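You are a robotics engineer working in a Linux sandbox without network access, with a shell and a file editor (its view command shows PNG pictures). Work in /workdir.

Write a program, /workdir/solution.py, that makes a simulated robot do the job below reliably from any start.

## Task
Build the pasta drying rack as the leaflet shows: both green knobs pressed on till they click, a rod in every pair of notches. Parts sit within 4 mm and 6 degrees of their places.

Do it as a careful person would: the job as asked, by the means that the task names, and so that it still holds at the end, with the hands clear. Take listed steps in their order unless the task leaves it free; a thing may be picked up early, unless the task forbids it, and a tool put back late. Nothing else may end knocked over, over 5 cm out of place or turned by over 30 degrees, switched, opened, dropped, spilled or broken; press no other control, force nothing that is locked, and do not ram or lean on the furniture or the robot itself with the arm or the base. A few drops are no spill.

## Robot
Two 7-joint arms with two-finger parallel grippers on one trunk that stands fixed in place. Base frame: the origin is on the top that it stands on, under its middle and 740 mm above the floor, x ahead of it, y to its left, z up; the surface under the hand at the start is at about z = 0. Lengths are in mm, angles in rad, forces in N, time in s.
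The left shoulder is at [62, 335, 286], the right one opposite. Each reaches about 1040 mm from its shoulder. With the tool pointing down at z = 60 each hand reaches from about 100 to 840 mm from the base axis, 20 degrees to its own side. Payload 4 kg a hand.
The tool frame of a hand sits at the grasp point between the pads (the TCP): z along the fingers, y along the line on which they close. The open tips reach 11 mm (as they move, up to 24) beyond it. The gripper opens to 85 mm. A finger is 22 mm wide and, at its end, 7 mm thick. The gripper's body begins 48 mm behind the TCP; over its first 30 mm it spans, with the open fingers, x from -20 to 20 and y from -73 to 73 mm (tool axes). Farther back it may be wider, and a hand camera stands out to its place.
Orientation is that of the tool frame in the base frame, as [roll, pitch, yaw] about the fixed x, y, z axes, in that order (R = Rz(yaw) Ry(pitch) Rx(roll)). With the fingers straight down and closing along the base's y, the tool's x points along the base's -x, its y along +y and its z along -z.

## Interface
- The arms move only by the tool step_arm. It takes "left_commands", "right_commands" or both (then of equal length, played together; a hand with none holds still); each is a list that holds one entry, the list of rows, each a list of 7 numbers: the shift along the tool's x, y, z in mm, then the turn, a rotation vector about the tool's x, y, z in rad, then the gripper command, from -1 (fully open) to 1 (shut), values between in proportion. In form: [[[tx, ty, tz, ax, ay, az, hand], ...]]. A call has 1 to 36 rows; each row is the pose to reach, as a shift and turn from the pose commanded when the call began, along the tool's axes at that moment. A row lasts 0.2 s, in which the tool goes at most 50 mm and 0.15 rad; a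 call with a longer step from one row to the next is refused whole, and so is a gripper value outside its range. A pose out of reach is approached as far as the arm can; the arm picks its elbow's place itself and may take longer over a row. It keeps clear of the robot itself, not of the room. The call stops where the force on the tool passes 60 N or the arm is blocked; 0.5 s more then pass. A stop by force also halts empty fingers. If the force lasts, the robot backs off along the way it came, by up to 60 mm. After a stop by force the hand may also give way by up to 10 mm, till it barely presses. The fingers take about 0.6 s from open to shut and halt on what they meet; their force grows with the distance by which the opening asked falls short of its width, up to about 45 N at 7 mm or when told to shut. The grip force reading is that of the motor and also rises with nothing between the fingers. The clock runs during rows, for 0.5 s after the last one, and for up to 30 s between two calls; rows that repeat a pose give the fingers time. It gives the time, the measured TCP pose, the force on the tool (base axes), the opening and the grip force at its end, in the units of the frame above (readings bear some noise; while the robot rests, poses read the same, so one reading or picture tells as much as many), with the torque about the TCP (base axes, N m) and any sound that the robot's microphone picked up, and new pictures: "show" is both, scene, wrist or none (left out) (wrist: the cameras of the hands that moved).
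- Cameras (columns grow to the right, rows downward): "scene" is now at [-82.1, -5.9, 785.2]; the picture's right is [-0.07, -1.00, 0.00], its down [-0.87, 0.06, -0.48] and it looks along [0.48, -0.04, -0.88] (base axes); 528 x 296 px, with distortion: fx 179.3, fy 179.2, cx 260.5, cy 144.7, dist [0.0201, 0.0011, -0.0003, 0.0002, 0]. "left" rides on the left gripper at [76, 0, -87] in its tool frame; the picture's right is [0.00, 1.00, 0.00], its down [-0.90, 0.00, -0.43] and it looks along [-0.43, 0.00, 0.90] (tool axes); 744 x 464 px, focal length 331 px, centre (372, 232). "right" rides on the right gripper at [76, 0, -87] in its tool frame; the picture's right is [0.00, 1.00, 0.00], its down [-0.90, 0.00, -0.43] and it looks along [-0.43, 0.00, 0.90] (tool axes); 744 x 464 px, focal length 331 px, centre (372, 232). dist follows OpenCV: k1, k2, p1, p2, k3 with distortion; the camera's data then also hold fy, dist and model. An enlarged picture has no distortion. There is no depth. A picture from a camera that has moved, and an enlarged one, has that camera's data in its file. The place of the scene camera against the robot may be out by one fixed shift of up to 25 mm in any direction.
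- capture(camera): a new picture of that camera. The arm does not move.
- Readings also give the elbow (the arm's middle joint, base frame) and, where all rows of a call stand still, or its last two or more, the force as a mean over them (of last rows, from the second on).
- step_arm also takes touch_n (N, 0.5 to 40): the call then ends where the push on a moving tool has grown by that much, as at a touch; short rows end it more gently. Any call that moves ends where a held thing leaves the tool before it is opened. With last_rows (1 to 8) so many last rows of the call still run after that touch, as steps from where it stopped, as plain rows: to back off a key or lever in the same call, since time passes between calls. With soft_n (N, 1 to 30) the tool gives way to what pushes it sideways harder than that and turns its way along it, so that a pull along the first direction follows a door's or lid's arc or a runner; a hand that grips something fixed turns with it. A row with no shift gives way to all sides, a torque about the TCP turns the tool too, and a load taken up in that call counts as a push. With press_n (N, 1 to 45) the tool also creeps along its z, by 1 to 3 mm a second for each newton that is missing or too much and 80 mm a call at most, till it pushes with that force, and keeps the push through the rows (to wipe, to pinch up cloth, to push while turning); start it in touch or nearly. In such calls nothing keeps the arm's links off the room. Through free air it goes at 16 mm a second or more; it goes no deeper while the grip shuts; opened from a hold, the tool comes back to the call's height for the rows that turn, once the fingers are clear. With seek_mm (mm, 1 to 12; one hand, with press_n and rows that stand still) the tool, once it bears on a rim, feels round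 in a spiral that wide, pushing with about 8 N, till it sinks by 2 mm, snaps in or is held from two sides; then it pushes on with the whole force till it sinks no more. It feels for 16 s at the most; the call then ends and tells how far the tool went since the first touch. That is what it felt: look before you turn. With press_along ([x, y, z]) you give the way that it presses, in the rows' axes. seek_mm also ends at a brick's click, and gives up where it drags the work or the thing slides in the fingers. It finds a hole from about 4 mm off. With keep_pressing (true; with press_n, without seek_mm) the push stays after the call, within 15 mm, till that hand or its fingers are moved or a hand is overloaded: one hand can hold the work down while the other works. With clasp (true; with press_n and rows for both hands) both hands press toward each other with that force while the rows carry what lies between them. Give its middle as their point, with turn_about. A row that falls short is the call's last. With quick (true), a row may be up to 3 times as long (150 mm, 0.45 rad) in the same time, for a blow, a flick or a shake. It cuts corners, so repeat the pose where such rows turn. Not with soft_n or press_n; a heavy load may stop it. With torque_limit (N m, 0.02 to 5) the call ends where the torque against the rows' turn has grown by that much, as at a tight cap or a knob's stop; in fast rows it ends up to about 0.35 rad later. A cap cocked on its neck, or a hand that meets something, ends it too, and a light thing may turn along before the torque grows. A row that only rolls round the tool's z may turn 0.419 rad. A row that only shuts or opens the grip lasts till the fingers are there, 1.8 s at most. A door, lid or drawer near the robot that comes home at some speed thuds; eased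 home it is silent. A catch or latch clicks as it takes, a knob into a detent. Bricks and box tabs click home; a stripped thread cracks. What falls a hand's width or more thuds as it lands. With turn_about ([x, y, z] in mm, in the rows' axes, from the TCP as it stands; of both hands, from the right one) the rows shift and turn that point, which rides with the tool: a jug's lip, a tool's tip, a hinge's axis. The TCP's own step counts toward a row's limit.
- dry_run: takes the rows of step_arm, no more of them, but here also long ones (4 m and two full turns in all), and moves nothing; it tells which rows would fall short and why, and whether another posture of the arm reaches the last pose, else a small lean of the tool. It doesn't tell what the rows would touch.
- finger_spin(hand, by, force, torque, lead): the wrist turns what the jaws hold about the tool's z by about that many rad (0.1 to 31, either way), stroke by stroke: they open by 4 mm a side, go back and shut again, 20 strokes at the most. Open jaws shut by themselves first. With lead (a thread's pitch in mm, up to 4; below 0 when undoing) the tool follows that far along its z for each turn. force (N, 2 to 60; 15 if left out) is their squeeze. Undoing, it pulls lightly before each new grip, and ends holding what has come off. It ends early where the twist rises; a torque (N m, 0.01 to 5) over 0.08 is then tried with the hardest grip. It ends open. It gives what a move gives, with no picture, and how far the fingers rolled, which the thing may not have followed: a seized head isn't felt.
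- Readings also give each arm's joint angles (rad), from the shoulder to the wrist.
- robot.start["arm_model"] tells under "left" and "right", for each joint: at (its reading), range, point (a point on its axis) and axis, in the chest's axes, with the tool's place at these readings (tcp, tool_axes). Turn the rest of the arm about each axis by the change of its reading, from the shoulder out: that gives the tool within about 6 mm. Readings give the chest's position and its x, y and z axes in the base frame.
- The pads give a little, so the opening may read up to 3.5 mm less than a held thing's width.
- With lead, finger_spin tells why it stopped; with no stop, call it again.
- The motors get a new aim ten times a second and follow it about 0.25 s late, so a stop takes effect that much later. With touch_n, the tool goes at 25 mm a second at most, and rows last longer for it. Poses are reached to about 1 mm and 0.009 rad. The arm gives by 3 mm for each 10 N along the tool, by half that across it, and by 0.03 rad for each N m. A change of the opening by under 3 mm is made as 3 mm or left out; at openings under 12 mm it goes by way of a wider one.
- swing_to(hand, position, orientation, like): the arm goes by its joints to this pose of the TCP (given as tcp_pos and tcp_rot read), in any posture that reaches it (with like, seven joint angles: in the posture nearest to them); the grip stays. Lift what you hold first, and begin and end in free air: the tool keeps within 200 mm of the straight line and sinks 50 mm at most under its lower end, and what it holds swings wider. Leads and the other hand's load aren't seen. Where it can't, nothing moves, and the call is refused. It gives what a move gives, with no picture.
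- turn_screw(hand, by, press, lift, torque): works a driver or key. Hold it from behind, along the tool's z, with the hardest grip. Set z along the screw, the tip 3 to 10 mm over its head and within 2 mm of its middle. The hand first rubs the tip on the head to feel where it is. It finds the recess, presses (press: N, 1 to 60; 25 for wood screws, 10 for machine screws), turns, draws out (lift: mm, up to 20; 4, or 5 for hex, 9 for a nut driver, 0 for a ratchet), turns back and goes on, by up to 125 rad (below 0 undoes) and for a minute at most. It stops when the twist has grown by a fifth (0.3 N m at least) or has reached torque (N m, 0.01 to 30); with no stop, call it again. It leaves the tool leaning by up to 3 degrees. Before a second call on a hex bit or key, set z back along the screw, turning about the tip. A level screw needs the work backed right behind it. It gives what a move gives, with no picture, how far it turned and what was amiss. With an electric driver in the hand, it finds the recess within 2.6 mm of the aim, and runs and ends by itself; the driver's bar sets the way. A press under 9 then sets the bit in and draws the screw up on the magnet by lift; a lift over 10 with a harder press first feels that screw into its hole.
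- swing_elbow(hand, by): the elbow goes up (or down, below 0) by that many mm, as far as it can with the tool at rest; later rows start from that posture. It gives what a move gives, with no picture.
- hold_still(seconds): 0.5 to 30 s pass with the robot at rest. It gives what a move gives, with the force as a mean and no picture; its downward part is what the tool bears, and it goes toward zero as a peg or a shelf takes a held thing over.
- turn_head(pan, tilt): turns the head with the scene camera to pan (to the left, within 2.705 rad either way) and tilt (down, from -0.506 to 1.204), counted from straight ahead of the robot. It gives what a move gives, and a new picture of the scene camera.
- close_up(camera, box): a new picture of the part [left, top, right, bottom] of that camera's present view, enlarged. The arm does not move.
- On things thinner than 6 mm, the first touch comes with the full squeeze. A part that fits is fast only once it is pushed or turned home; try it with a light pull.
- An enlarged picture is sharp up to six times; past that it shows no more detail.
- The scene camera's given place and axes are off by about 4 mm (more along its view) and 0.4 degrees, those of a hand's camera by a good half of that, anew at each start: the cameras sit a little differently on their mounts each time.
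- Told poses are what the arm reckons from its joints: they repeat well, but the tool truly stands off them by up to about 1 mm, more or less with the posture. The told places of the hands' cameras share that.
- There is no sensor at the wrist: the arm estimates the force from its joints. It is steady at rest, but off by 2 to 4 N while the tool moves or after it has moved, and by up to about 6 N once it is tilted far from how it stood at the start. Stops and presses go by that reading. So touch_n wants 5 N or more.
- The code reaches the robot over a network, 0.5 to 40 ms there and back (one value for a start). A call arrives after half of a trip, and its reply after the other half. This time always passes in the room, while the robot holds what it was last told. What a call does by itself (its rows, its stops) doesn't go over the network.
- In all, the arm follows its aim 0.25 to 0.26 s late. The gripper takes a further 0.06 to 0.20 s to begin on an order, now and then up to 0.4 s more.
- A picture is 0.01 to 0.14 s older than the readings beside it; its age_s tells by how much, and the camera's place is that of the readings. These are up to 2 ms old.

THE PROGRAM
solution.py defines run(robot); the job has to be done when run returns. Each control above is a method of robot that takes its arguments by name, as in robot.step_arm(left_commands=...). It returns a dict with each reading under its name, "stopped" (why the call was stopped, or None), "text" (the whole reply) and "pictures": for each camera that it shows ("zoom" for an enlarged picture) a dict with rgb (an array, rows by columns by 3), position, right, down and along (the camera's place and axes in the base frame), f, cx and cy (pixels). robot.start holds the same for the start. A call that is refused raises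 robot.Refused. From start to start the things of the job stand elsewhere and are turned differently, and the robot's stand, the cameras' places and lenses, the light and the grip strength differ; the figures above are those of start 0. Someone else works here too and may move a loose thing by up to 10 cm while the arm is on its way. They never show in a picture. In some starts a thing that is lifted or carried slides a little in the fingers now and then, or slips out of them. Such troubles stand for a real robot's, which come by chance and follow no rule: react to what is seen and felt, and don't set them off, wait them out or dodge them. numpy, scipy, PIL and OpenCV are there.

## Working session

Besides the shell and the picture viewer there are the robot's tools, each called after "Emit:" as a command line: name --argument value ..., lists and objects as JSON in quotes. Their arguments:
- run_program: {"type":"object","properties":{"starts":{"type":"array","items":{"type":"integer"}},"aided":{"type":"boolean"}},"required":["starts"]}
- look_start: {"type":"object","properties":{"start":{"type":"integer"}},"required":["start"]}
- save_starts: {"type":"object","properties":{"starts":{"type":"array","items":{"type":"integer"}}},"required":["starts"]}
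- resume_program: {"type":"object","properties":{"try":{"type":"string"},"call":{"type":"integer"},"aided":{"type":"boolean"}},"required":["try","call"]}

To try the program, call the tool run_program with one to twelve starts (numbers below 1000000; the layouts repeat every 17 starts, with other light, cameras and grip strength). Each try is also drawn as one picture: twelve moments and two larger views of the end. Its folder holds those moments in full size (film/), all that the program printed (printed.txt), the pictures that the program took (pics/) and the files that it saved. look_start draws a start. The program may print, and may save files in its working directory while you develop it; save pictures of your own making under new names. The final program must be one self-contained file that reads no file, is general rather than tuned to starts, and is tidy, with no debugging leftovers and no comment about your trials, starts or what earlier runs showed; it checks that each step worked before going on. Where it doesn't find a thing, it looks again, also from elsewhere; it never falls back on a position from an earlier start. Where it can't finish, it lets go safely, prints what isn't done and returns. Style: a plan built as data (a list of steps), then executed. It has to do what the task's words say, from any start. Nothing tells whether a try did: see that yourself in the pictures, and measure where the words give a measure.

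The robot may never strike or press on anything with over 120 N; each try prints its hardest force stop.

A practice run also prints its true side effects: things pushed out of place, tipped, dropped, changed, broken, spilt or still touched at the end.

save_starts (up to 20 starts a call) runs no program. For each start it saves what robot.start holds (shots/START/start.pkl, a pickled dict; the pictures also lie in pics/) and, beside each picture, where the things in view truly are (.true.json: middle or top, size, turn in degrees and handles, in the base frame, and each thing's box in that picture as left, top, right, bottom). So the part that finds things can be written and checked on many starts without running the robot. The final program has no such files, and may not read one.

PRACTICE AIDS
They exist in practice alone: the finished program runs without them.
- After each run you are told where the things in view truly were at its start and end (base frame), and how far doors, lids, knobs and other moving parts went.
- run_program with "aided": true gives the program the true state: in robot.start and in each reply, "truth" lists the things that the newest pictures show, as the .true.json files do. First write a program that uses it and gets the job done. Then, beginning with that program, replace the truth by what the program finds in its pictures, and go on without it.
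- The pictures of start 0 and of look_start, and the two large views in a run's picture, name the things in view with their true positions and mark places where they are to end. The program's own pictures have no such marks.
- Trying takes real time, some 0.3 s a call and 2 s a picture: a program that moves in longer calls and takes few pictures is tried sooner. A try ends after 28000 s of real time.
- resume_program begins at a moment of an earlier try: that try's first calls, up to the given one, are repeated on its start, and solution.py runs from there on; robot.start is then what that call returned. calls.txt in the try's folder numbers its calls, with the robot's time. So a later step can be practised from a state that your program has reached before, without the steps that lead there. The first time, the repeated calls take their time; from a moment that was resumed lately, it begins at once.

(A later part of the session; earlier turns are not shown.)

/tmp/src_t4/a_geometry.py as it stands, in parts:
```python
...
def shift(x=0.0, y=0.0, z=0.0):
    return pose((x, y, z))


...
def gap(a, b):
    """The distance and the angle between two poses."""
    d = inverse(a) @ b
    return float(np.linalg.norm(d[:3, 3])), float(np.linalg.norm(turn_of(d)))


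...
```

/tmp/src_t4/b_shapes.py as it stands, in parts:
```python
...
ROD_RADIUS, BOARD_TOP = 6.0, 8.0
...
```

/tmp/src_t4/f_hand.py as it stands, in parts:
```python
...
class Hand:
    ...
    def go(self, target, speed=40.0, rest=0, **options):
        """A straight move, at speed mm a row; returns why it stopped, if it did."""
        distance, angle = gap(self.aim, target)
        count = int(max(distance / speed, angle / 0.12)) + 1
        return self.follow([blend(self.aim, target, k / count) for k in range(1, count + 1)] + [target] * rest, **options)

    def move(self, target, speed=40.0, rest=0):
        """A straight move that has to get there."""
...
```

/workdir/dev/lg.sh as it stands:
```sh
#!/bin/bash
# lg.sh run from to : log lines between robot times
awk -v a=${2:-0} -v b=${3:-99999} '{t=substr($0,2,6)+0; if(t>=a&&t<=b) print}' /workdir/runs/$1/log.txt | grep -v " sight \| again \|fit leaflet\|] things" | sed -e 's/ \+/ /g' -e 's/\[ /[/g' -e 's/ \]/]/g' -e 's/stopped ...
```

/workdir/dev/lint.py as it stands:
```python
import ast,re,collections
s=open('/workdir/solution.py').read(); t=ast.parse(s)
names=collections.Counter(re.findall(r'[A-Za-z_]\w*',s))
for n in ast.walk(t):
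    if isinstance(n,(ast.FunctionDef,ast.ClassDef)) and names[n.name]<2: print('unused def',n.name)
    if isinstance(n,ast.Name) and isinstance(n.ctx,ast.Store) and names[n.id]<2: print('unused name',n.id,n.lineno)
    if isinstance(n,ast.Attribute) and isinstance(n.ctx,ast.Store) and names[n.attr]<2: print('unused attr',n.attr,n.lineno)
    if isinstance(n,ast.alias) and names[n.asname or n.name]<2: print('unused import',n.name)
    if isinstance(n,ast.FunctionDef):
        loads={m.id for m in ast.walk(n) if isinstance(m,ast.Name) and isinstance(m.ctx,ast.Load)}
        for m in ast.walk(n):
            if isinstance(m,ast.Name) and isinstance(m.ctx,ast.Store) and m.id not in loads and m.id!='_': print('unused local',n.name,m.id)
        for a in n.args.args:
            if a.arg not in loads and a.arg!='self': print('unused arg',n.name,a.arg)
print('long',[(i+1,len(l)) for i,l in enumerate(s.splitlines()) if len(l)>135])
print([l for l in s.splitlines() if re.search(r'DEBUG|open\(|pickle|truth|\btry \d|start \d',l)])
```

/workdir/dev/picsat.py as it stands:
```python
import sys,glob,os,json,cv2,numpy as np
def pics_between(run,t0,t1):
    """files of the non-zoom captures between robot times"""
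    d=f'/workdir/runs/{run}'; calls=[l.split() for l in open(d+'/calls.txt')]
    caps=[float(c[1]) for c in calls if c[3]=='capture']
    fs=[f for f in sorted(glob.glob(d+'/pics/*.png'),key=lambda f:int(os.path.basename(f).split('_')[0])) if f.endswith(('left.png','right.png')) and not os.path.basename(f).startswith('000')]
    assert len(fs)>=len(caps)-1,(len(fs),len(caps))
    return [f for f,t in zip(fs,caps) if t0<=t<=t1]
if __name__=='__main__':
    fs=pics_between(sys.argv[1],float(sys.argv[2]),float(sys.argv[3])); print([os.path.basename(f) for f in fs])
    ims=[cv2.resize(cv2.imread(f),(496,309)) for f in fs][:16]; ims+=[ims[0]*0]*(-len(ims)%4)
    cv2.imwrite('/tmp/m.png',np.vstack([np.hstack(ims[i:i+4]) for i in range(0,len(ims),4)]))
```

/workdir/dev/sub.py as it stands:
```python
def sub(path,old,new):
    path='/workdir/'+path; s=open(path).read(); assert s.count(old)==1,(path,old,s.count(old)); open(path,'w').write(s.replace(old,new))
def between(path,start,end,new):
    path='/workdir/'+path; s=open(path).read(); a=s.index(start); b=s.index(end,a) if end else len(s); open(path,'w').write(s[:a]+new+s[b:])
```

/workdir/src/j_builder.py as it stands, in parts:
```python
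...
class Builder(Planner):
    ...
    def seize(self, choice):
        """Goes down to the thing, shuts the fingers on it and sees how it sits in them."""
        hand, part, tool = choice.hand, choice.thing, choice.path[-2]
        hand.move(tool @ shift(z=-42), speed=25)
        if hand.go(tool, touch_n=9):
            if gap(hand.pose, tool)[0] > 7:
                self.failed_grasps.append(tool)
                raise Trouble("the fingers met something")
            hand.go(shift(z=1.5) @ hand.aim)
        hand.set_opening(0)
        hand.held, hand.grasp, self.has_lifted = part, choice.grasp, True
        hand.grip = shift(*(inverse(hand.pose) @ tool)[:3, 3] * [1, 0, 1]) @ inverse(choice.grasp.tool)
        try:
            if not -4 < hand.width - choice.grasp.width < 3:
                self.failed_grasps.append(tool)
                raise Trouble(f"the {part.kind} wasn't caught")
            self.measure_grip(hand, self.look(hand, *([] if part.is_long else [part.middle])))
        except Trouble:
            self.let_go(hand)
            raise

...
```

```bash
cd /workdir && bash dev/lg.sh 032_start130 1000 1500 200 | head -150
```

```text
[1002.0] fit held rod (1) [322.5 -405.6 28.] rpy[-0.1 -0.3 90.] sup 0.99 fill 0.98 found 168 miss 3 len 171 #117 moved [-0.1 0.3 3.5] rpy[0. -1.1 0.] grip [-49.6 0.3 9.1] rpy[-180. 1.1 180.]
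[1004.0] route right [[323.0, -456.0, 123.0], [511.0, -78.0, 446.0], [352.0, 69.0, 320.0]]
[1008.9] DROPPED rod 3 [510.7 -78.5 445.5] rpy[-157.1 -3.1 -103.4]
[1010.8] TROUBLE Trouble('the part has slipped') ['_carry_out:2417', 'carry_out:2270', '_insert2:2421', 'insert:2189', 'sight:2165', 'travel:1421']
[1089.3] fit inspect post 1 [326. -186.8 21.8] rpy[0.5 0.1 99.4] sup 0.97 fill 0.93 found 707 miss 75 len 569 #118 moved [-0.9 1. -0.3] rpy[0.5 0.1 -2.]
[1089.3] fit inspect post 2 [285. 19.2 21.7] rpy[0.1 0.2 101.5] sup 0.99 fill 0.77 found 1021 miss 134 len 682 #119 moved [-0.8 0.4 -0.4] rpy[0.1 0.2 0.1]
[1089.3] fit inspect arm 1 [326.8 -186. 222.7] rpy[-1.2 0. -168.6] sup 0.95 fill 0.89 found 2897 miss 277 len 1462 #120 moved [1.2 -0.2 0.9] rpy[-1.2 0. 0.]
[1089.3] fit inspect arm 2 [285.1 20.4 222.5] rpy[-0.4 -0. -168.3] sup 0.98 fill 0.89 found 3706 miss 171 len 1837 #121 moved [0.3 -0.2 0.8] rpy[-0.4 -0. 0.2]
[1089.3] fit inspect tie bar [305.9 -83.8 247.8] rpy[-0. 0.2 101.7] sup 0.95 fill 0.87 found 2095 miss 348 len 1677 #122 moved [-0.8 1. 0.1] rpy[-0. 0.2 0.1]
[1089.3] fit inspect knob 1 [326.5 -186. 260.] rpy[0.1 -0.3 101.7] sup 0.94 fill 0.94 found 347 miss 28 len 374 #123 moved [0.2 1.5 -0.3] rpy[0.1 -0.3 0.3]
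[1089.3] fit inspect knob 2 [285.1 20.1 260.5] rpy[-0.2 0.1 101.8] sup 0.94 fill 0.87 found 335 miss 19 len 354 #124 moved [-0.1 0.4 0.3] rpy[-0.2 0.1 0.4]
[1089.3] fit inspect rod 1 [345.6 -75.2 243.9] rpy[-0. 0.1 101.4] sup 0.95 fill 0.99 found 1636 miss 88 len 1724 #125 moved [-0. -0.4 -0.6] rpy[-0. 0.1 -0.]
[1089.3] fit inspect rod 2 [267.1 -90.8 244.2] rpy[-0.1 -0.1 101.4] sup 0.97 fill 0.97 found 1705 miss 49 len 1754 #126 moved [0.3 -0.4 -0.4] rpy[-0.1 -0.1 -0.1]
[1089.3] fit inspect rod 3 [384.6 -91.5 243.6] rpy[0. -0.2 101.9] sup 0.10 fill 0.01 found 176 miss 1553 len 1729 #127 moved [-23.7 -0.4 -1.] rpy[0. -0.2 0.5]
[1089.3] fit inspect rod 4 [236.1 -107.8 244.8] rpy[0. -1.1 101.] sup 0.13 fill 0.05 found 236 miss 1572 len 1808 #128 moved [-10.2 -1.6 0.2] rpy[0. -1.1 -0.4]
[1089.3] fit inspect rod 5 [423.1 -91.4 244.8] rpy[-0. -0.4 101.7] sup 0.10 fill 0.01 found 164 miss 1388 len 1552 #129 moved [-31.2 -3.2 0.2] rpy[-0. -0.4 0.2]
[1089.3] fit inspect rod 6 [202.7 -134.8 243.6] rpy[0. -0.9 101.2] sup 0.13 fill 0.01 found 241 miss 1563 len 1804 #130 moved [-30. 1.4 -1.] rpy[0. -0.9 -0.3]
[1089.3] STEP rod 3 cpu 219
[1089.3] choice left cost 17.2 thing [375. -64. 22.] grasp (-115, np.float64(9.063752126622816)) lean -0.6 tool [361.2 59.5 41.8] rpy[-146.5 29.6 119.4] setdown True q [0. 0.78 0. 1.81 -0.8 1.08 -1.34
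[1089.3] route left [[401.0, 91.0, 368.0], [414.0, 169.0, 154.0], [433.0, 134.0, 94.0]]
[1125.8] fit examine rod [377.2 -59.8 8.3] rpy[0.2 0.5 100.5] sup 0.93 fill 0.97 found 428 miss 43 len 471 #131 moved [4. -3.2 -13.5] rpy[0.2 0.6 -0.7]
[1125.8] choice right cost 8.2 thing [282. -408. 26.] grasp (-50, 0) lean 0.0 tool [280.8 -458.8 36.] rpy[-180. 2.4 -90.8] setdown False q [-0.5 0.26 0. 2.19 -0.06 0.71 -1.04]
[1142.1] fit examine rod [281.8 -405.2 24.8] rpy[0. 1. 90.] sup 0.81 fill 0.81 found 585 miss 152 len 737 #132 moved [3.1 -0.2 -1.1] rpy[0.1 3.4 0.8]
[1151.1] fit held rod (1) [281.1 -405. 27.1] rpy[14.3 0.3 90.1] sup 1.00 fill 0.98 found 175 miss 0 len 175 #133 moved [-0.5 0.3 1.9] rpy[0. -1. 0.1] grip [-49.7 0.3 10.6] rpy[-180. 1. 179.9]
[1153.2] route right [[283.0, -454.0, 124.0], [416.0, -340.0, 275.0], [407.0, -206.0, 321.0]]
[1161.3] fit held rod (1) [416.2 -254.2 310.] rpy[-0.2 -0.2 -78.6] sup 1.00 fill 0.98 found 364 miss 1 len 366 #134 moved [-0.1 0.1 0.2] rpy[0. -0.5 -0.] grip [-49.6 0.4 10.4] rpy[-180. 1.5 179.9]
[1165.2] fit held rod (1) [379.6 -68.8 284.8] rpy[-0.2 -0.1 -78.6] sup 1.00 fill 1.00 found 360 miss 0 len 360 #135 moved [-0.1 -0.1 -0.4] rpy[0. -0.1 -0.] grip [-49.6 0.3 10.8] rpy[-180. 1.5 180.]
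[1165.2] fit mate arm [326.9 -186. 222.9] rpy[0.3 -0. -168.6] sup 0.98 fill 0.92 found 1376 miss 64 len 669 #136 moved [-0.1 0.1 0.3] rpy[1.4 -0.1 0.]
[1165.2] fit mate arm [285.6 20.1 223.] rpy[0.1 -0. -168.3] sup 0.97 fill 0.86 found 1190 miss 90 len 593 #137 moved [-0.5 0.4 0.5] rpy[0.5 0. 0.]
[1169.9] insert rod 3 short 2.8 rel [-0.1 -1.1 2.8] rpy[-0.3 0.2 0.] F [0.4 -3.2 -0.7]
[1174.3] fit inspect rod 3 [380.3 -67.8 244.9] rpy[-0. -0.3 101.4] sup 0.96 fill 0.99 found 392 miss 16 len 408 #138 moved [0.2 -0.6 -0.1] rpy[-0. -0.3 0.1]
[1174.3] STEP rod 4 cpu 231
[1174.3] choice right cost 7.3 thing [244. -403. 28.] grasp (-50, 0) lean 0.0 tool [246.5 -452.8 40.2] rpy[165.7 -0.1 -90.2] setdown False q [-0.48 0.18 0. 2.29 0.14 0.9 -1.2]
[1174.3] route right [[370.0, -21.0, 345.0], [328.0, -366.0, 280.0], [224.0, -453.0, 154.0]]
[1188.2] fit examine rod [242.1 -408.3 25.9] rpy[0. 0.8 90.] sup 0.93 fill 0.93 found 721 miss 54 len 774 #139 moved [-5.5 1.6 -2.3] rpy[0. 0.7 0.2]
[1195.5] fit held rod (1) [241.6 -405.2 27.4] rpy[14.5 0.1 89.7] sup 1.00 fill 1.00 found 169 miss 0 len 169 #140 moved [2.9 0.1 1.] rpy[0. -0.7 -0.1] grip [-52.4 0.1 12.] rpy[-180. 0.7 -179.9]
[1197.5] route right [[245.0, -458.0, 125.0], [324.0, -502.0, 127.0], [351.0, 139.0, 433.0], [206.0, 37.0, 323.0]]
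[1213.2] fit held rod (1) [195. 88.7 310.5] rpy[0.1 -0.1 101.4] sup 1.00 fill 1.00 found 354 miss 0 len 354 #141 moved [-0. 0.2 -0.6] rpy[0. -0.3 0.2] grip [-52.3 0.3 12.6] rpy[-180. 0.9 179.9]
[1216.4] fit held rod (1) [232.2 -97.8 285.] rpy[0. 0.7 101.6] sup 1.00 fill 1.00 found 347 miss 0 len 347 #142 moved [-0. -0.1 -1.1] rpy[0. 0.6 -0.] grip [-52.3 0.3 13.6] rpy[-180. 0.3 180.]
[1216.4] fit mate arm [326.8 -186.4 223.] rpy[-0.1 0.1 -168.6] sup 0.98 fill 0.82 found 1178 miss 86 len 579 #143 moved [0.2 0.4 0.1] rpy[-0.3 0.1 0.]
[1216.4] fit mate arm [285.3 20. 223.] rpy[-0.2 0.1 -168.3] sup 0.98 fill 0.91 found 1261 miss 98 len 635 #144 moved [0.4 0.1 0.] rpy[-0.4 0.1 0.]
[1223.0] insert rod 4 short 3.5 rel [-0.2 0.2 3.5] rpy[-0. 0.1 0.2] F [-0.9 -2.2 0.4]
[1227.6] fit inspect rod 4 [232.1 -98.6 244.6] rpy[0. -0.5 101.5] sup 0.97 fill 0.97 found 396 miss 13 len 409 #145 moved [-0.3 0.5 -0.3] rpy[0. -0.5 0.1]
[1227.6] STEP rod 5 cpu 244
[1227.6] choice right cost 7.1 thing [203. -405. 27.] grasp (-50, 0) lean 0.0 tool [205.6 -455.4 38.3] rpy[165.7 0.6 -90.6] setdown False q [-0.42 0.34 0. 2.18 0.12 0.86 -1.25]
[1227.6] route right [[243.0, -149.0, 347.0], [223.0, -205.0, 376.0], [280.0, -457.0, 128.0]]
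[1238.6] fit examine rod [201.5 -405. 25.3] rpy[0. 0.2 89.9] sup 0.98 fill 1.00 found 749 miss 15 len 764 #146 moved [0.3 1.6 -1.6] rpy[0. 0.7 0.5]
[1245.5] fit held rod (1) [201.2 -404.8 28.3] rpy[14.4 -0.2 89.9] sup 1.00 fill 1.00 found 174 miss 0 len 174 #147 moved [-0.2 0.2 2.8] rpy[0. -0.6 -0.1] grip [-49.5 0.2 10.3] rpy[-180. 0.6 -179.9]
[1247.6] route right [[203.0, -455.0, 124.0], [430.0, 112.0, 358.0], [386.0, 76.0, 321.0]]
[1256.3] fit held rod (1) [376.6 125.5 308.5] rpy[0. 0.2 101.5] sup 1.00 fill 1.00 found 368 miss 0 len 368 #148 moved [-0.2 0.1 -2.4] rpy[-0. 0.2 0.1] grip [-49.4 0.3 12.7] rpy[-180. 0.4 180.]
[1259.6] fit held rod (1) [414.2 -60.4 285.9] rpy[0. -0.3 101.5] sup 1.00 fill 1.00 found 364 miss 0 len 364 #149 moved [-0. -0.1 0.3] rpy[-0. -0.3 -0.] grip [-49.3 0.2 12.4] rpy[180. 0.6 -180.]
[1259.6] fit mate arm [326.7 -186.6 222.8] rpy[-0.1 0. -168.5] sup 0.96 fill 0.95 found 774 miss 76 len 416 #150 moved [0.1 0.1 -0.2] rpy[-0.1 -0. 0.]
[1259.6] fit mate arm [285.4 19.7 222.6] rpy[-0.3 0.1 -168.3] sup 0.97 fill 0.86 found 969 miss 96 len 540 #151 moved [-0. 0.3 -0.5] rpy[-0. 0. 0.]
[1266.0] insert rod 5 short 2.2 rel [-0.5 0.2 2.2] rpy[0.3 0.2 0.1] F [1.1 -1.7 -0.7]
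[1270.4] fit inspect rod 5 [413.6 -62.2 244.9] rpy[0. -0.2 101.4] sup 0.98 fill 1.00 found 405 miss 8 len 413 #152 moved [-0.4 0.3 0.] rpy[0. -0.2 0.1]
[1270.4] STEP rod 6 cpu 251
[1270.4] TROUBLE Trouble('no rod is seen that can be taken to its seat') ['_carry_out:2417', 'carry_out:2258', 'approach:2059', 'choose:2004']
[1361.9] fit inspect post 1 [326.2 -186.9 21.9] rpy[0.4 0.1 100.1] sup 0.96 fill 0.92 found 729 miss 60 len 573 #153 moved [-1. 0.9 -0.1] rpy[0.4 0.1 -1.3]
[1361.9] fit inspect post 2 [285.1 19.4 21.8] rpy[0.1 0.2 101.5] sup 0.98 fill 0.79 found 1000 miss 139 len 675 #154 moved [-0.7 0.3 -0.2] rpy[0.1 0.2 0.1]
[1361.9] fit inspect arm 1 [326.9 -186.1 222.6] rpy[-0.5 -0. -168.6] sup 0.98 fill 0.87 found 2525 miss 129 len 1262 #155 moved [1.1 -0.1 0.6] rpy[-0.5 -0. -0.]
[1361.9] fit inspect arm 2 [285.1 20.5 222.5] rpy[-0.3 0. -168.4] sup 0.98 fill 0.86 found 2982 miss 152 len 1495 #156 moved [0.3 -0.4 0.8] rpy[-0.3 0. 0.2]
[1361.9] fit inspect tie bar [306.1 -83.5 249.5] rpy[1.7 -0.2 101.6] sup 0.81 fill 0.81 found 2063 miss 487 len 1989 #157 moved [-0.5 0.7 1.7] rpy[1.7 -0.2 0.]
[1361.9] fit inspect knob 1 [326.7 -185.8 260.] rpy[0. -1. 101.6] sup 0.96 fill 0.93 found 321 miss 15 len 337 #158 moved [0.4 1.2 -0.5] rpy[0. -1. 0.2]
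[1361.9] fit inspect knob 2 [285.1 20.2 260.6] rpy[-0. -0. 101.4] sup 0.96 fill 0.93 found 232 miss 12 len 244 #159 moved [0.2 0.4 0.3] rpy[-0. -0. -0.]
[1361.9] fit inspect rod 1 [345.9 -75.6 244.2] rpy[-0.1 0. 101.4] sup 0.96 fill 0.99 found 1640 miss 61 len 1701 #160 moved [-0.7 -0.5 -0.3] rpy[-0.1 0. -0.]
[1361.9] fit inspect rod 2 [267.4 -90.7 244.6] rpy[-0.1 -0.2 101.3] sup 0.98 fill 0.96 found 1705 miss 37 len 1742 #161 moved [0.2 -0.6 0.] rpy[-0.1 -0.2 -0.1]
[1361.9] fit inspect rod 3 [380.1 -68. 244.] rpy[0. -0. 101.5] sup 0.95 fill 0.94 found 1658 miss 79 len 1738 #162 moved [-0. -0.5 -0.5] rpy[0. -0. 0.]
[1361.9] fit inspect rod 4 [232.1 -97.5 244.4] rpy[0. -0.1 101.5] sup 0.99 fill 0.99 found 1756 miss 13 len 1769 #163 moved [0.4 0.3 -0.1] rpy[0. -0.1 0.]
[1361.9] fit inspect rod 5 [414.1 -62. 244.4] rpy[-0.1 -0. 101.4] sup 0.98 fill 1.00 found 1623 miss 40 len 1662 #164 moved [-0.8 -0. -0.1] rpy[-0.1 -0. 0.]
[1361.9] fit inspect rod 6 [197.1 -105.1 244.7] rpy[0. -0.8 101.4] sup 0.09 fill 0.01 found 164 miss 1557 len 1721 #165 moved [-0. 1.2 0.1] rpy[0. -0.8 0.]
[1361.9] STEP rod 6 cpu 275
[1361.9] TROUBLE Trouble('no rod is seen that can be taken to its seat') ['_carry_out:2417', 'carry_out:2258', 'approach:2059', 'choose:2004']
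[1454.0] fit inspect post 1 [326.7 -187.2 23.] rpy[0.1 -0.1 98.] sup 0.80 fill 0.83 found 552 miss 221 len 567 #166 moved [-1.3 0.6 0.8] rpy[0.1 -0.1 -3.5]
[1454.0] fit inspect post 2 [285.1 19.2 21.4] rpy[0.2 0.2 101.8] sup 0.99 fill 0.78 found 1023 miss 109 len 675 #167 moved [-0.9 0.5 -0.8] rpy[0.2 0.2 0.4]
[1454.0] fit inspect arm 1 [327. -186. 222.7] rpy[-1.1 0.2 -168.6] sup 0.96 fill 0.86 found 2452 miss 219 len 1242 #168 moved [-0.2 -1.5 -0.2] rpy[-1.1 0.2 0.]
[1454.0] fit inspect arm 2 [285.2 20.5 222.6] rpy[-0.3 0. -168.4] sup 0.98 fill 0.84 found 2974 miss 149 len 1477 #169 moved [0.4 -0.5 1.3] rpy[-0.3 0. 0.2]
[1454.0] fit inspect tie bar [306.1 -83.8 248.2] rpy[1.3 0.1 101.8] sup 0.93 fill 0.86 found 2221 miss 203 len 1986 #170 moved [-0. 0.2 0.] rpy[1.3 0.1 0.5]
[1454.0] fit inspect knob 1 [327.1 -186.2 258.8] rpy[-0.1 -0.3 100.8] sup 0.91 fill 0.93 found 301 miss 31 len 332 #171 moved [1.3 -0.3 -2.7] rpy[-0.1 -0.3 -0.6]
[1454.0] fit inspect knob 2 [285.3 20.2 260.8] rpy[0. 0.3 101.3] sup 0.95 fill 0.87 found 347 miss 17 len 364 #172 moved [0.2 0.4 0.9] rpy[0. 0.3 -0.2]
[1454.0] fit inspect rod 1 [346. -75.1 243.8] rpy[-0. 0.1 101.4] sup 0.96 fill 1.00 found 1627 miss 63 len 1690 #173 moved [-0. -0.7 -1.] rpy[-0. 0.1 -0.]
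[1454.0] fit inspect rod 2 [267.4 -90.9 243.8] rpy[-0. 0. 101.4] sup 0.97 fill 0.97 found 1632 miss 69 len 1700 #174 moved [0.1 -0.6 -0.8] rpy[-0. 0. 0.]
[1454.0] fit inspect rod 3 [380.5 -68.4 243.5] rpy[0. -0.1 101.5] sup 0.91 fill 0.94 found 1602 miss 139 len 1741 #175 moved [-0.3 -0.9 -1.4] rpy[0. -0.1 0.1]
[1454.0] fit inspect rod 4 [232.2 -97.8 243.9] rpy[-0. -0. 101.5] sup 0.99 fill 1.00 found 1730 miss 26 len 1756 #176 moved [0.3 0.3 -0.6] rpy[-0. -0. 0.1]
[1454.0] fit inspect rod 5 [414.4 -61.6 243.9] rpy[-0. 0. 101.4] sup 0.97 fill 1.00 found 1618 miss 46 len 1664 #177 moved [-0.3 -0.4 -1.] rpy[-0. 0. 0.]
[1454.0] fit inspect rod 6 [200.1 -110.4 245.8] rpy[0. 0. 102.4] sup 0.12 fill 0.01 found 235 miss 1609 len 1844 #178 moved [-5.7 -0.7 1.4] rpy[0. 0. 1.]
[1454.0] STEP rod 6 cpu 298
[1454.0] TROUBLE Trouble('no rod is seen that can be taken to its seat') ['_carry_out:2417', 'carry_out:2258', 'approach:2059', 'choose:2004']
```

```bash
cd /workdir && python3 - <<'E'
exec(open('dev/sub.py').read())
sub('src/j_builder.py','''        """Goes down to the thing, shuts the fingers on it and sees how it sits in them."""
        hand, part, tool = choice.hand, choice.thing, choice.path[-2]
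        hand.move(tool @ shift(z=-42), speed=25)
        if hand.go(tool, touch_n=9):
            if gap(hand.pose, tool)[0] > 7:
''','''        """Goes down to the thing, shuts the fingers on it and sees how it sits in them.

        A rod that seems to lie barely above the table is gripped as if it lay on it.
        """
        hand, part, tool = choice.hand, choice.thing, choice.path[-2]
        deeper = part.bottom if part.kind == "rod" and 0 < part.bottom < BOARD_TOP + 4 else 0
        hand.move(tool @ shift(z=-42), speed=25)
        if hand.go(shift(z=-deeper) @ tool, touch_n=9):
            if gap(hand.pose, tool)[0] > 7 + deeper:
''')
E
python3 dev/resume.py 032_start130 1270 5
```

```text
2441 lines
call ['854', '1270.4', 's', 'capture'] state time 1270.4
```

Emit:
resume_program --try "032_start130" --call 854

```text
start 130: the program ran to its end; ended at 1815 s after 276 calls; force stops 0; side effects: none; picture: runs/033_start130/film.png
truly, at the start (base frame, mm): marble rack base middle [305.0, -83.0, 26.0], turned -79.0 degrees; rack post middle [451.0, 329.0, 133.0], turned -92.0 degrees; notched arm middle [180.0, 353.0, 13.0], turned -8.0 degrees; rack post middle [448.0, 254.0, 133.0], turned -92.0 degrees; notched arm middle [292.0, 239.0, 21.0], turned -2.0 degrees; tie bar middle [349.0, 237.0, 14.0], turned -92.0 degrees; drying rod middle [198.0, -405.0, 26.0], turned 180.0 degrees; drying rod middle [238.0, -405.0, 26.0], turned 180.0 degrees; drying rod middle [278.0, -405.0, 26.0], turned 180.0 degrees; drying rod middle [318.0, -405.0, 26.0], turned 180.0 degrees; drying rod middle [358.0, -406.0, 26.0], turned 180.0 degrees; drying rod middle [398.0, -406.0, 26.0], turned 180.0 degrees; green knob middle [385.0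, 134.0, 21.0], turned -81.0 degrees; green knob middle [474.0, -2.0, 13.0], turned -78.0 degrees; fresh pasta sheet middle [605.0, -440.0, 28.0], its own corners [[539.0, -344.0, 26.0], [540.0, -535.0, 27.0], [669.0, -531.0, 27.0], [669.0, -347.0, 27.0]], 100% lying open; pasta board middle [605.0, -440.0, 14.0], turned -90.0 degrees
truly, at the end (base frame, mm): marble rack base middle [305.0, -83.0, 26.0], turned -79.0 degrees; rack post middle [284.0, 20.0, 147.0], turned 102.0 degrees; notched arm middle [285.0, 20.0, 235.0], turned 102.0 degrees; rack post middle [326.0, -186.0, 147.0], turned -169.0 degrees; notched arm middle [326.0, -186.0, 235.0], turned -79.0 degrees; tie bar middle [305.0, -84.0, 254.0], turned -78.0 degrees; drying rod middle [413.0, -62.0, 244.0], turned 11.0 degrees; drying rod middle [232.0, -98.0, 244.0], turned 11.0 degrees; drying rod middle [379.0, -68.0, 244.0], turned -169.0 degrees; drying rod middle [198.0, -105.0, 244.0], turned -169.0 degrees; drying rod middle [266.0, -90.0, 244.0], turned -169.0 degrees; drying rod middle [345.0, -75.0, 244.0], turned -169.0 degrees; green knob middle [326.0, -186.0, 274.0], turned 64.0 degrees; green knob middle [284.0, 20.0, 274.0], turned -69.0 degrees
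Setback: the rod isn't where it was.
The rack is built.
```

```bash
cd /workdir && bash dev/lg.sh 033_start130 0 2500 230 | grep -v "fit inspect" | head -70
```

```text
[1355.7] STEP rod 6 cpu 16
[1355.7] choice left cost 1.7 thing [375. -61. 9.] grasp (0, 0) lean 0.0 tool [371.2 49.7 41.1] rpy[-158.8 18.8 108.3] setdown False q [0.22 0.66 0. 1.73 -0.55 1. -1.69]
[1355.7] route left [[400.0, 90.0, 370.0], [454.0, 111.0, 344.0], [444.0, 101.0, 117.0]]
[1382.9] fit examine rod [376.2 -60.2 7.] rpy[0. -0. 100.2] sup 0.86 fill 1.00 found 440 miss 86 len 525 #14 moved [1. -1.6 -2.4] rpy[0. -1.8 -1.]
[1389.2] reply left [372.3 49.7 34.3] rpy[-158.8 18.6 107.5] w 7.5 F [-0.2 -1.5 2.2] ["touch
[1393.6] STEP rod 6 cpu 21
[1393.6] choice right cost 8.4 thing [369. -21. 7.] grasp (-115, np.float64(7.902089717418237)) lean -0.4 tool [347.7 98.6 29.9] rpy[-180. 22.9 100.2] setdown True q [1.09 1.06 0. 0.77 0.24 1.64 0.63]
[1402.7] route right [[131.0, -669.0, 399.0], [201.0, -599.0, 361.0], [412.0, 174.0, 166.0], [390.0, 148.0, 127.0]]
[1421.5] fit examine rod [371.6 -37. 4.6] rpy[-0. -1.6 102.8] sup 0.51 fill 0.62 found 217 miss 232 len 449 #15 moved [-16.3 0.4 -2.4] rpy[-0.1 -1.6 2.6]
[1421.5] TROUBLE Trouble("the rod isn't where it was") ['carry_out:2276', 'approach:2074', 'examine:2067']
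[1427.4] route right [[337.0, 158.0, 173.0], [257.0, 154.0, 308.0], [130.0, -670.0, 400.0]]
[1588.8] STEP rod 6 cpu 74
[1588.8] choice right cost -1.8 thing [382. -43. 8.] grasp (0, 0) lean 0.0 tool [416.3 -156.7 39.1] rpy[180. 40.1 -73.2] setdown False q [-0.14 0.74 0. 1.7 -0.7 1.15 -0.69]
[1633.5] fit examine rod [381.2 -45.1 6.8] rpy[-0. 0. 106.5] sup 0.78 fill 0.99 found 344 miss 102 len 446 #42 moved [-1.6 1.4 -1.1] rpy[-0. -0.4 -0.2]
[1643.5] STEP rod 6 cpu 81
[1643.5] choice right cost 15.0 thing [393. -83. 7.] grasp (-115, np.float64(9.063752126622816)) lean -0.6 tool [428. -202.5 29.4] rpy[-180. 34.3 -73.5] setdown True q [-0.17 0.72 0. 1.68 -0.6 1.12 -0.74]
[1650.2] fit examine rod [392.2 -81.9 5.2] rpy[0. 0.5 106.6] sup 0.84 fill 0.99 found 352 miss 61 len 412 #43 moved [1.6 -0.1 -1.6] rpy[0. 0.5 0.]
[1657.7] fit held rod (31) [385.7 -56.3 -3.6] rpy[-0.5 -2.6 106.9] sup 0.79 fill 0.93 found 138 miss 36 len 174 #44 moved [26.2 0.3 -8.8] rpy[-0.1 -3.1 0.3] grip [-106.2 0.3 111.6] rpy[-179.9 -31.3 179.6]
[1661.7] route right [[427.0, -200.0, 115.0], [493.0, -408.0, 148.0], [295.0, -628.0, 227.0], [409.0, -595.0, 106.0]]
[1675.9] fit held rod (1) [285.4 -595.6 74.3] rpy[0.1 3.3 179.9] sup 1.00 fill 0.94 found 158 miss 0 len 158 #45 moved [-24.5 0.8 10.2] rpy[0. 2.7 0.1] grip [-90.5 1. 90.1] rpy[-179.9 -34. 179.6]
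[1675.9] setdown [260. -595. 6.] rpy[0. 0. 180.]
[1679.3] reply right [385.8 -594.7 29.7] rpy[180. 33.9 -0.5] w 11.7 F [0.7 -1.1 2.5] ["touch
[1682.0] STEP rod 6 cpu 91
[1682.0] choice right cost 6.2 thing [260. -595. 6.] grasp (-70, 0) lean 0 tool [330. -595. 25.8] rpy[180. 0. -0.] setdown False q [-0.68 0.35 0. 2.1 -0. 0.7 0.68]
[1687.4] fit examine rod [261.4 -593.5 6.2] rpy[-0. 0.4 179.6] sup 0.65 fill 0.97 found 434 miss 246 len 680 #46 moved [-1.4 -1.5 0.2] rpy[-0. 0.4 -0.4]
[1695.3] fit held rod (1) [262. -594.2 5.1] rpy[-0.1 1.1 -179.8] sup 0.95 fill 1.00 found 134 miss 7 len 141 #47 moved [-0. 0.8 -0.4] rpy[0. 0.2 0.3] grip [-70. 0.8 20.] rpy[-180. -0.2 179.7]
[1697.3] route right [[331.0, -593.0, 112.0], [292.0, -509.0, 288.0], [221.0, -223.0, 329.0]]
[1707.2] fit held rod (1) [235.6 -291.3 311.3] rpy[0.1 -0.6 -78.8] sup 1.00 fill 0.98 found 303 miss 0 len 303 #48 moved [-0.1 -0.3 1.] rpy[-0. -0.7 -0.2] grip [-69.9 0.4 18.9] rpy[-180. 0.5 179.9]
[1707.2] route right [[221.0, -222.0, 330.0], [201.0, -152.0, 369.0], [184.0, -37.0, 304.0]]
[1711.3] fit held rod (1) [198.8 -105. 283.9] rpy[0.1 0.6 -78.7] sup 0.98 fill 0.98 found 294 miss 4 len 298 #49 moved [0.1 -0.1 -0.7] rpy[-0. 0.3 -0.] grip [-70. 0.3 19.7] rpy[-180. 0.1 179.9]
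[1711.3] fit mate arm [327.1 -186. 222.7] rpy[0.4 -0.1 -168.5] sup 0.98 fill 0.98 found 940 miss 38 len 484 #50 moved [-0.2 -0.1 0.1] rpy[0.9 -0.1 0.1]
[1711.3] fit mate arm [285.8 20.2 222.9] rpy[0.3 -0.1 -168.3] sup 0.99 fill 0.93 found 827 miss 48 len 476 #51 moved [-0.5 -0.1 0.2] rpy[-0.1 -0. 0.]
[1714.9] insert rod 6 short 2.9 rel [-0.1 0.4 2.9] rpy[-0.1 -0. -0.1] F [0. -0.8 0.4]
[1814.7] END cpu 107.462844998
```

View /workdir/runs/033_start130/film.png

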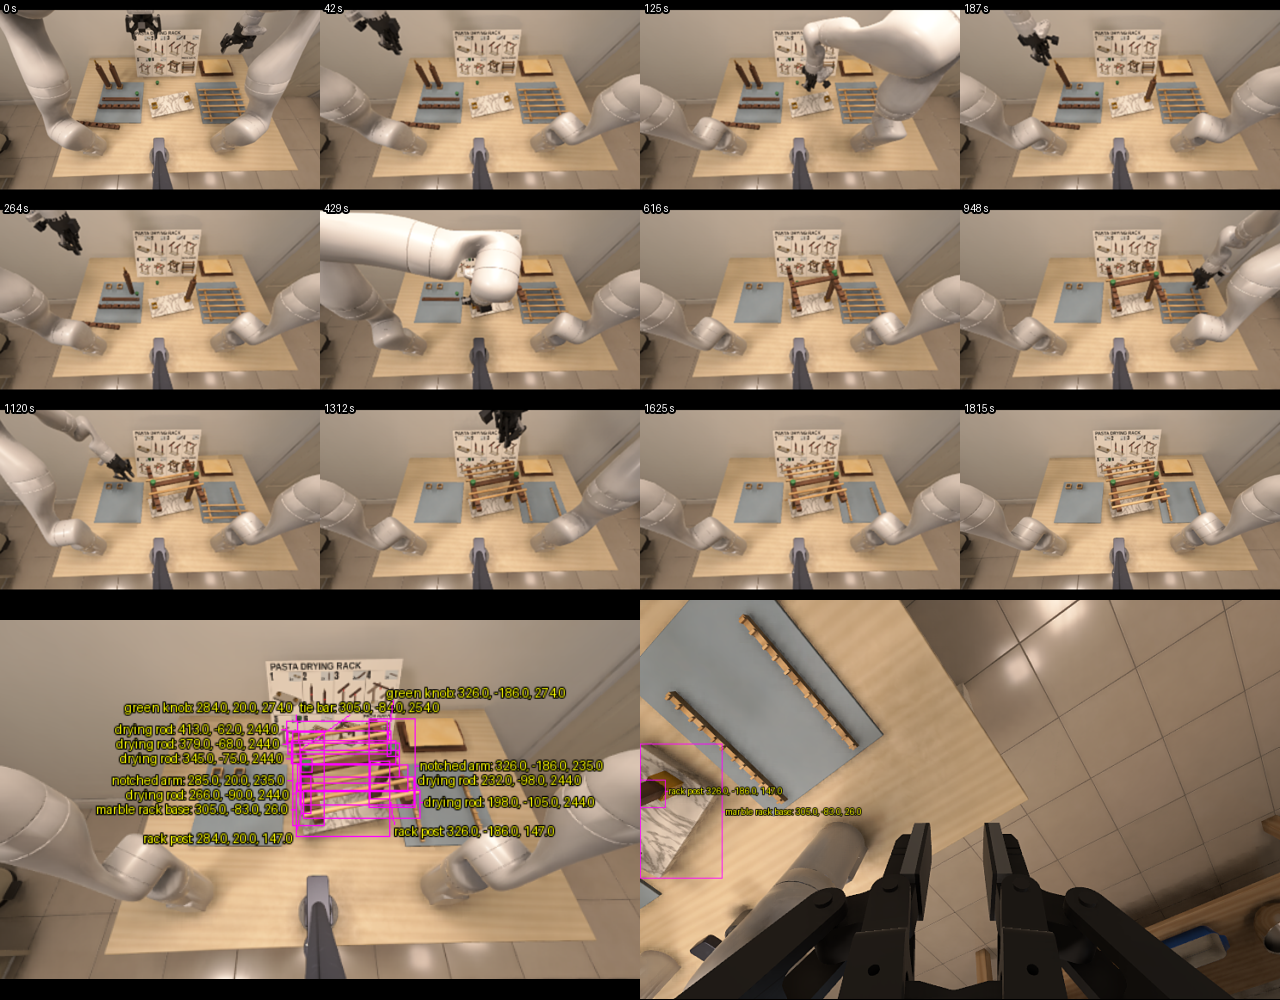

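```bash
cd /workdir && python3 dev/build.py final && python3 dev/lint.py && awk 'length>135{print FILENAME":"FNR": "$0}' src/*.py | grep -v DEBUG; head -20 dev/nominal.py; head -20 dev/offlib.py; cat dev/build.py
```

```text
2342 lines
long [(829, 138), (1110, 137), (1281, 136), (1373, 136), (1585, 136), (1589, 137), (1794, 144), (1969, 137)]
[]
src/e_search.py:68:             plane = inverse(view.camera)[:3] @ np.array([[CELL, 0, self.origin[0]], [0, CELL, self.origin[1]], [0, 0, height], [0, 0, 1]])
src/f_hand.py:109:         reply = self.call("swing_to", hand=self.name, position=target[:3, 3].tolist(), orientation=angles.tolist(), like=joints.tolist())
src/g_motion.py:124:         scattered = zip(random.uniform(-0.5, 1.5, 300).clip(0, 1), sizes * random.uniform((-170, -170, -30), (170, 170, 330), (300, 3)))
src/g_motion.py:216:         rest = np.r_[link_spheres(points)[0], carried(tools, self.load(other)[-16:])[0], carried(tools, np.array([[0, 0, -40, 80]]))[0]]
src/h_plan.py:138:         rests=[(UPRIGHT, KNOB_GRASPS[0]), (spin(Y, KNOB_TILT), KNOB_SLANTS[0]), (spin(X, np.pi), KNOB_SLANTS[1])], symmetries=turns(24),
src/h_plan.py:142:         rests=[(UPRIGHT, ROD_GRASPS[1])], symmetries=[turn @ spin(X, roll) for roll in (0, -0.25, 0.25, -0.5, 0.5) for turn in turns(2)],
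src/i_workshop.py:162:             self.things += [Thing("holder", shift(z=BOARD_TOP - post.bottom) @ post.pose) for post in self.loose("post") if post.axis[2] > 0.98]
src/j_builder.py:163:             costs = (self.way_to_set_down(take.hand, take.thing, take.grasp, inverse(take.grasp.tool), rest, spots)[0] for take in takes)
_a=__import__('sys').argv; __name__='x'
exec(open('/workdir/dev/sim.py').read())
ROUNDS=[]
_find=Way.find
def find(self):
    t0=time.time()
    try: return _find(self)
    finally:
        if self.share<1 or self.allowed[:,:2].min()<-3 or time.time()-t0>8: ROUNDS.append((self.arms.stepname,self.hand.name[0],self.share,self.allowed.round().tolist(),round(time.time()-t0,1)))
Way.find=find
for seed in range(int(_a[1]),int(_a[2])):
    n=seed%17; r=np.random.default_rng(seed); b=sim_for(n); b.random=r; t0=time.time(); ROUNDS.clear(); errs=[]
    if seed>=17:
        for th in [t for t in b.things if t.kind in HANDLING]: th.pose=shift(*r.normal(0,[1.5,1.5,1]))@th.pose
    for step in PLAN:
        b.stepname=step.name
        for go in range(6):
            try: b.carry_out(step)
            except Trouble as e:
                errs.append(step.name+': '+str(e)); b.setbacks+=1; b.back_off()
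# offline: survey -> things, cached
exec(open('/workdir/dev/lib.py').read())
def DEBUG(*a): pass
class Mock:
    Refused=RuntimeError
def builder_for(n,cache=True):
    d=glob.glob(f'/workdir/runs/01[567]_start{n}')[0]
    out,start=pickle.load(open(d+'/survey.pkl','rb'))
    r=Mock(); r.start=pickle.load(open(f'/workdir/shots/{n}/start.pkl','rb'))
    b=Builder(r)
    H={h.name:h for h in b.hands}
    for name,p,w,tb,q,oq in out: b.views.append(View(p,w,H[name].camera))
    f=f'/workdir/dev/cache_{n}.pkl'
    if cache and os.path.exists(f):
        things,cams=pickle.load(open(f,'rb'))
        b.things=[Thing(k,p) for k,p in things]; b.built={'base':[t for t in b.things if t.kind=='base'][0]}
        for h,c in zip(b.hands,cams): h.camera.correction=c
    else:
        assert b.find_base(); b.find_fixtures(); b.find_rack(); b.find_loose(False,0.55)
        pickle.dump(([(t.kind,t.pose) for t in b.things],[h.camera.correction for h in b.hands]),open(f,'wb'))
import glob,sys,re
parts=[open(f).read().strip('\n') for f in sorted(glob.glob('/workdir/src/[a-z]_*.py'))]
s='\n\n\n'.join(parts)+'\n'
if 'final' in sys.argv: s=''.join(l for l in s.splitlines(True) if not l.lstrip().startswith('DEBUG('))
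else: s+='\n\n'+open('/workdir/dev/debug.py').read()+''.join(open(a).read() for a in sys.argv[1:])
compile(s,'solution.py','exec'); open('/workdir/solution.py','w').write(s); print(len(s.splitlines()),'lines')
```

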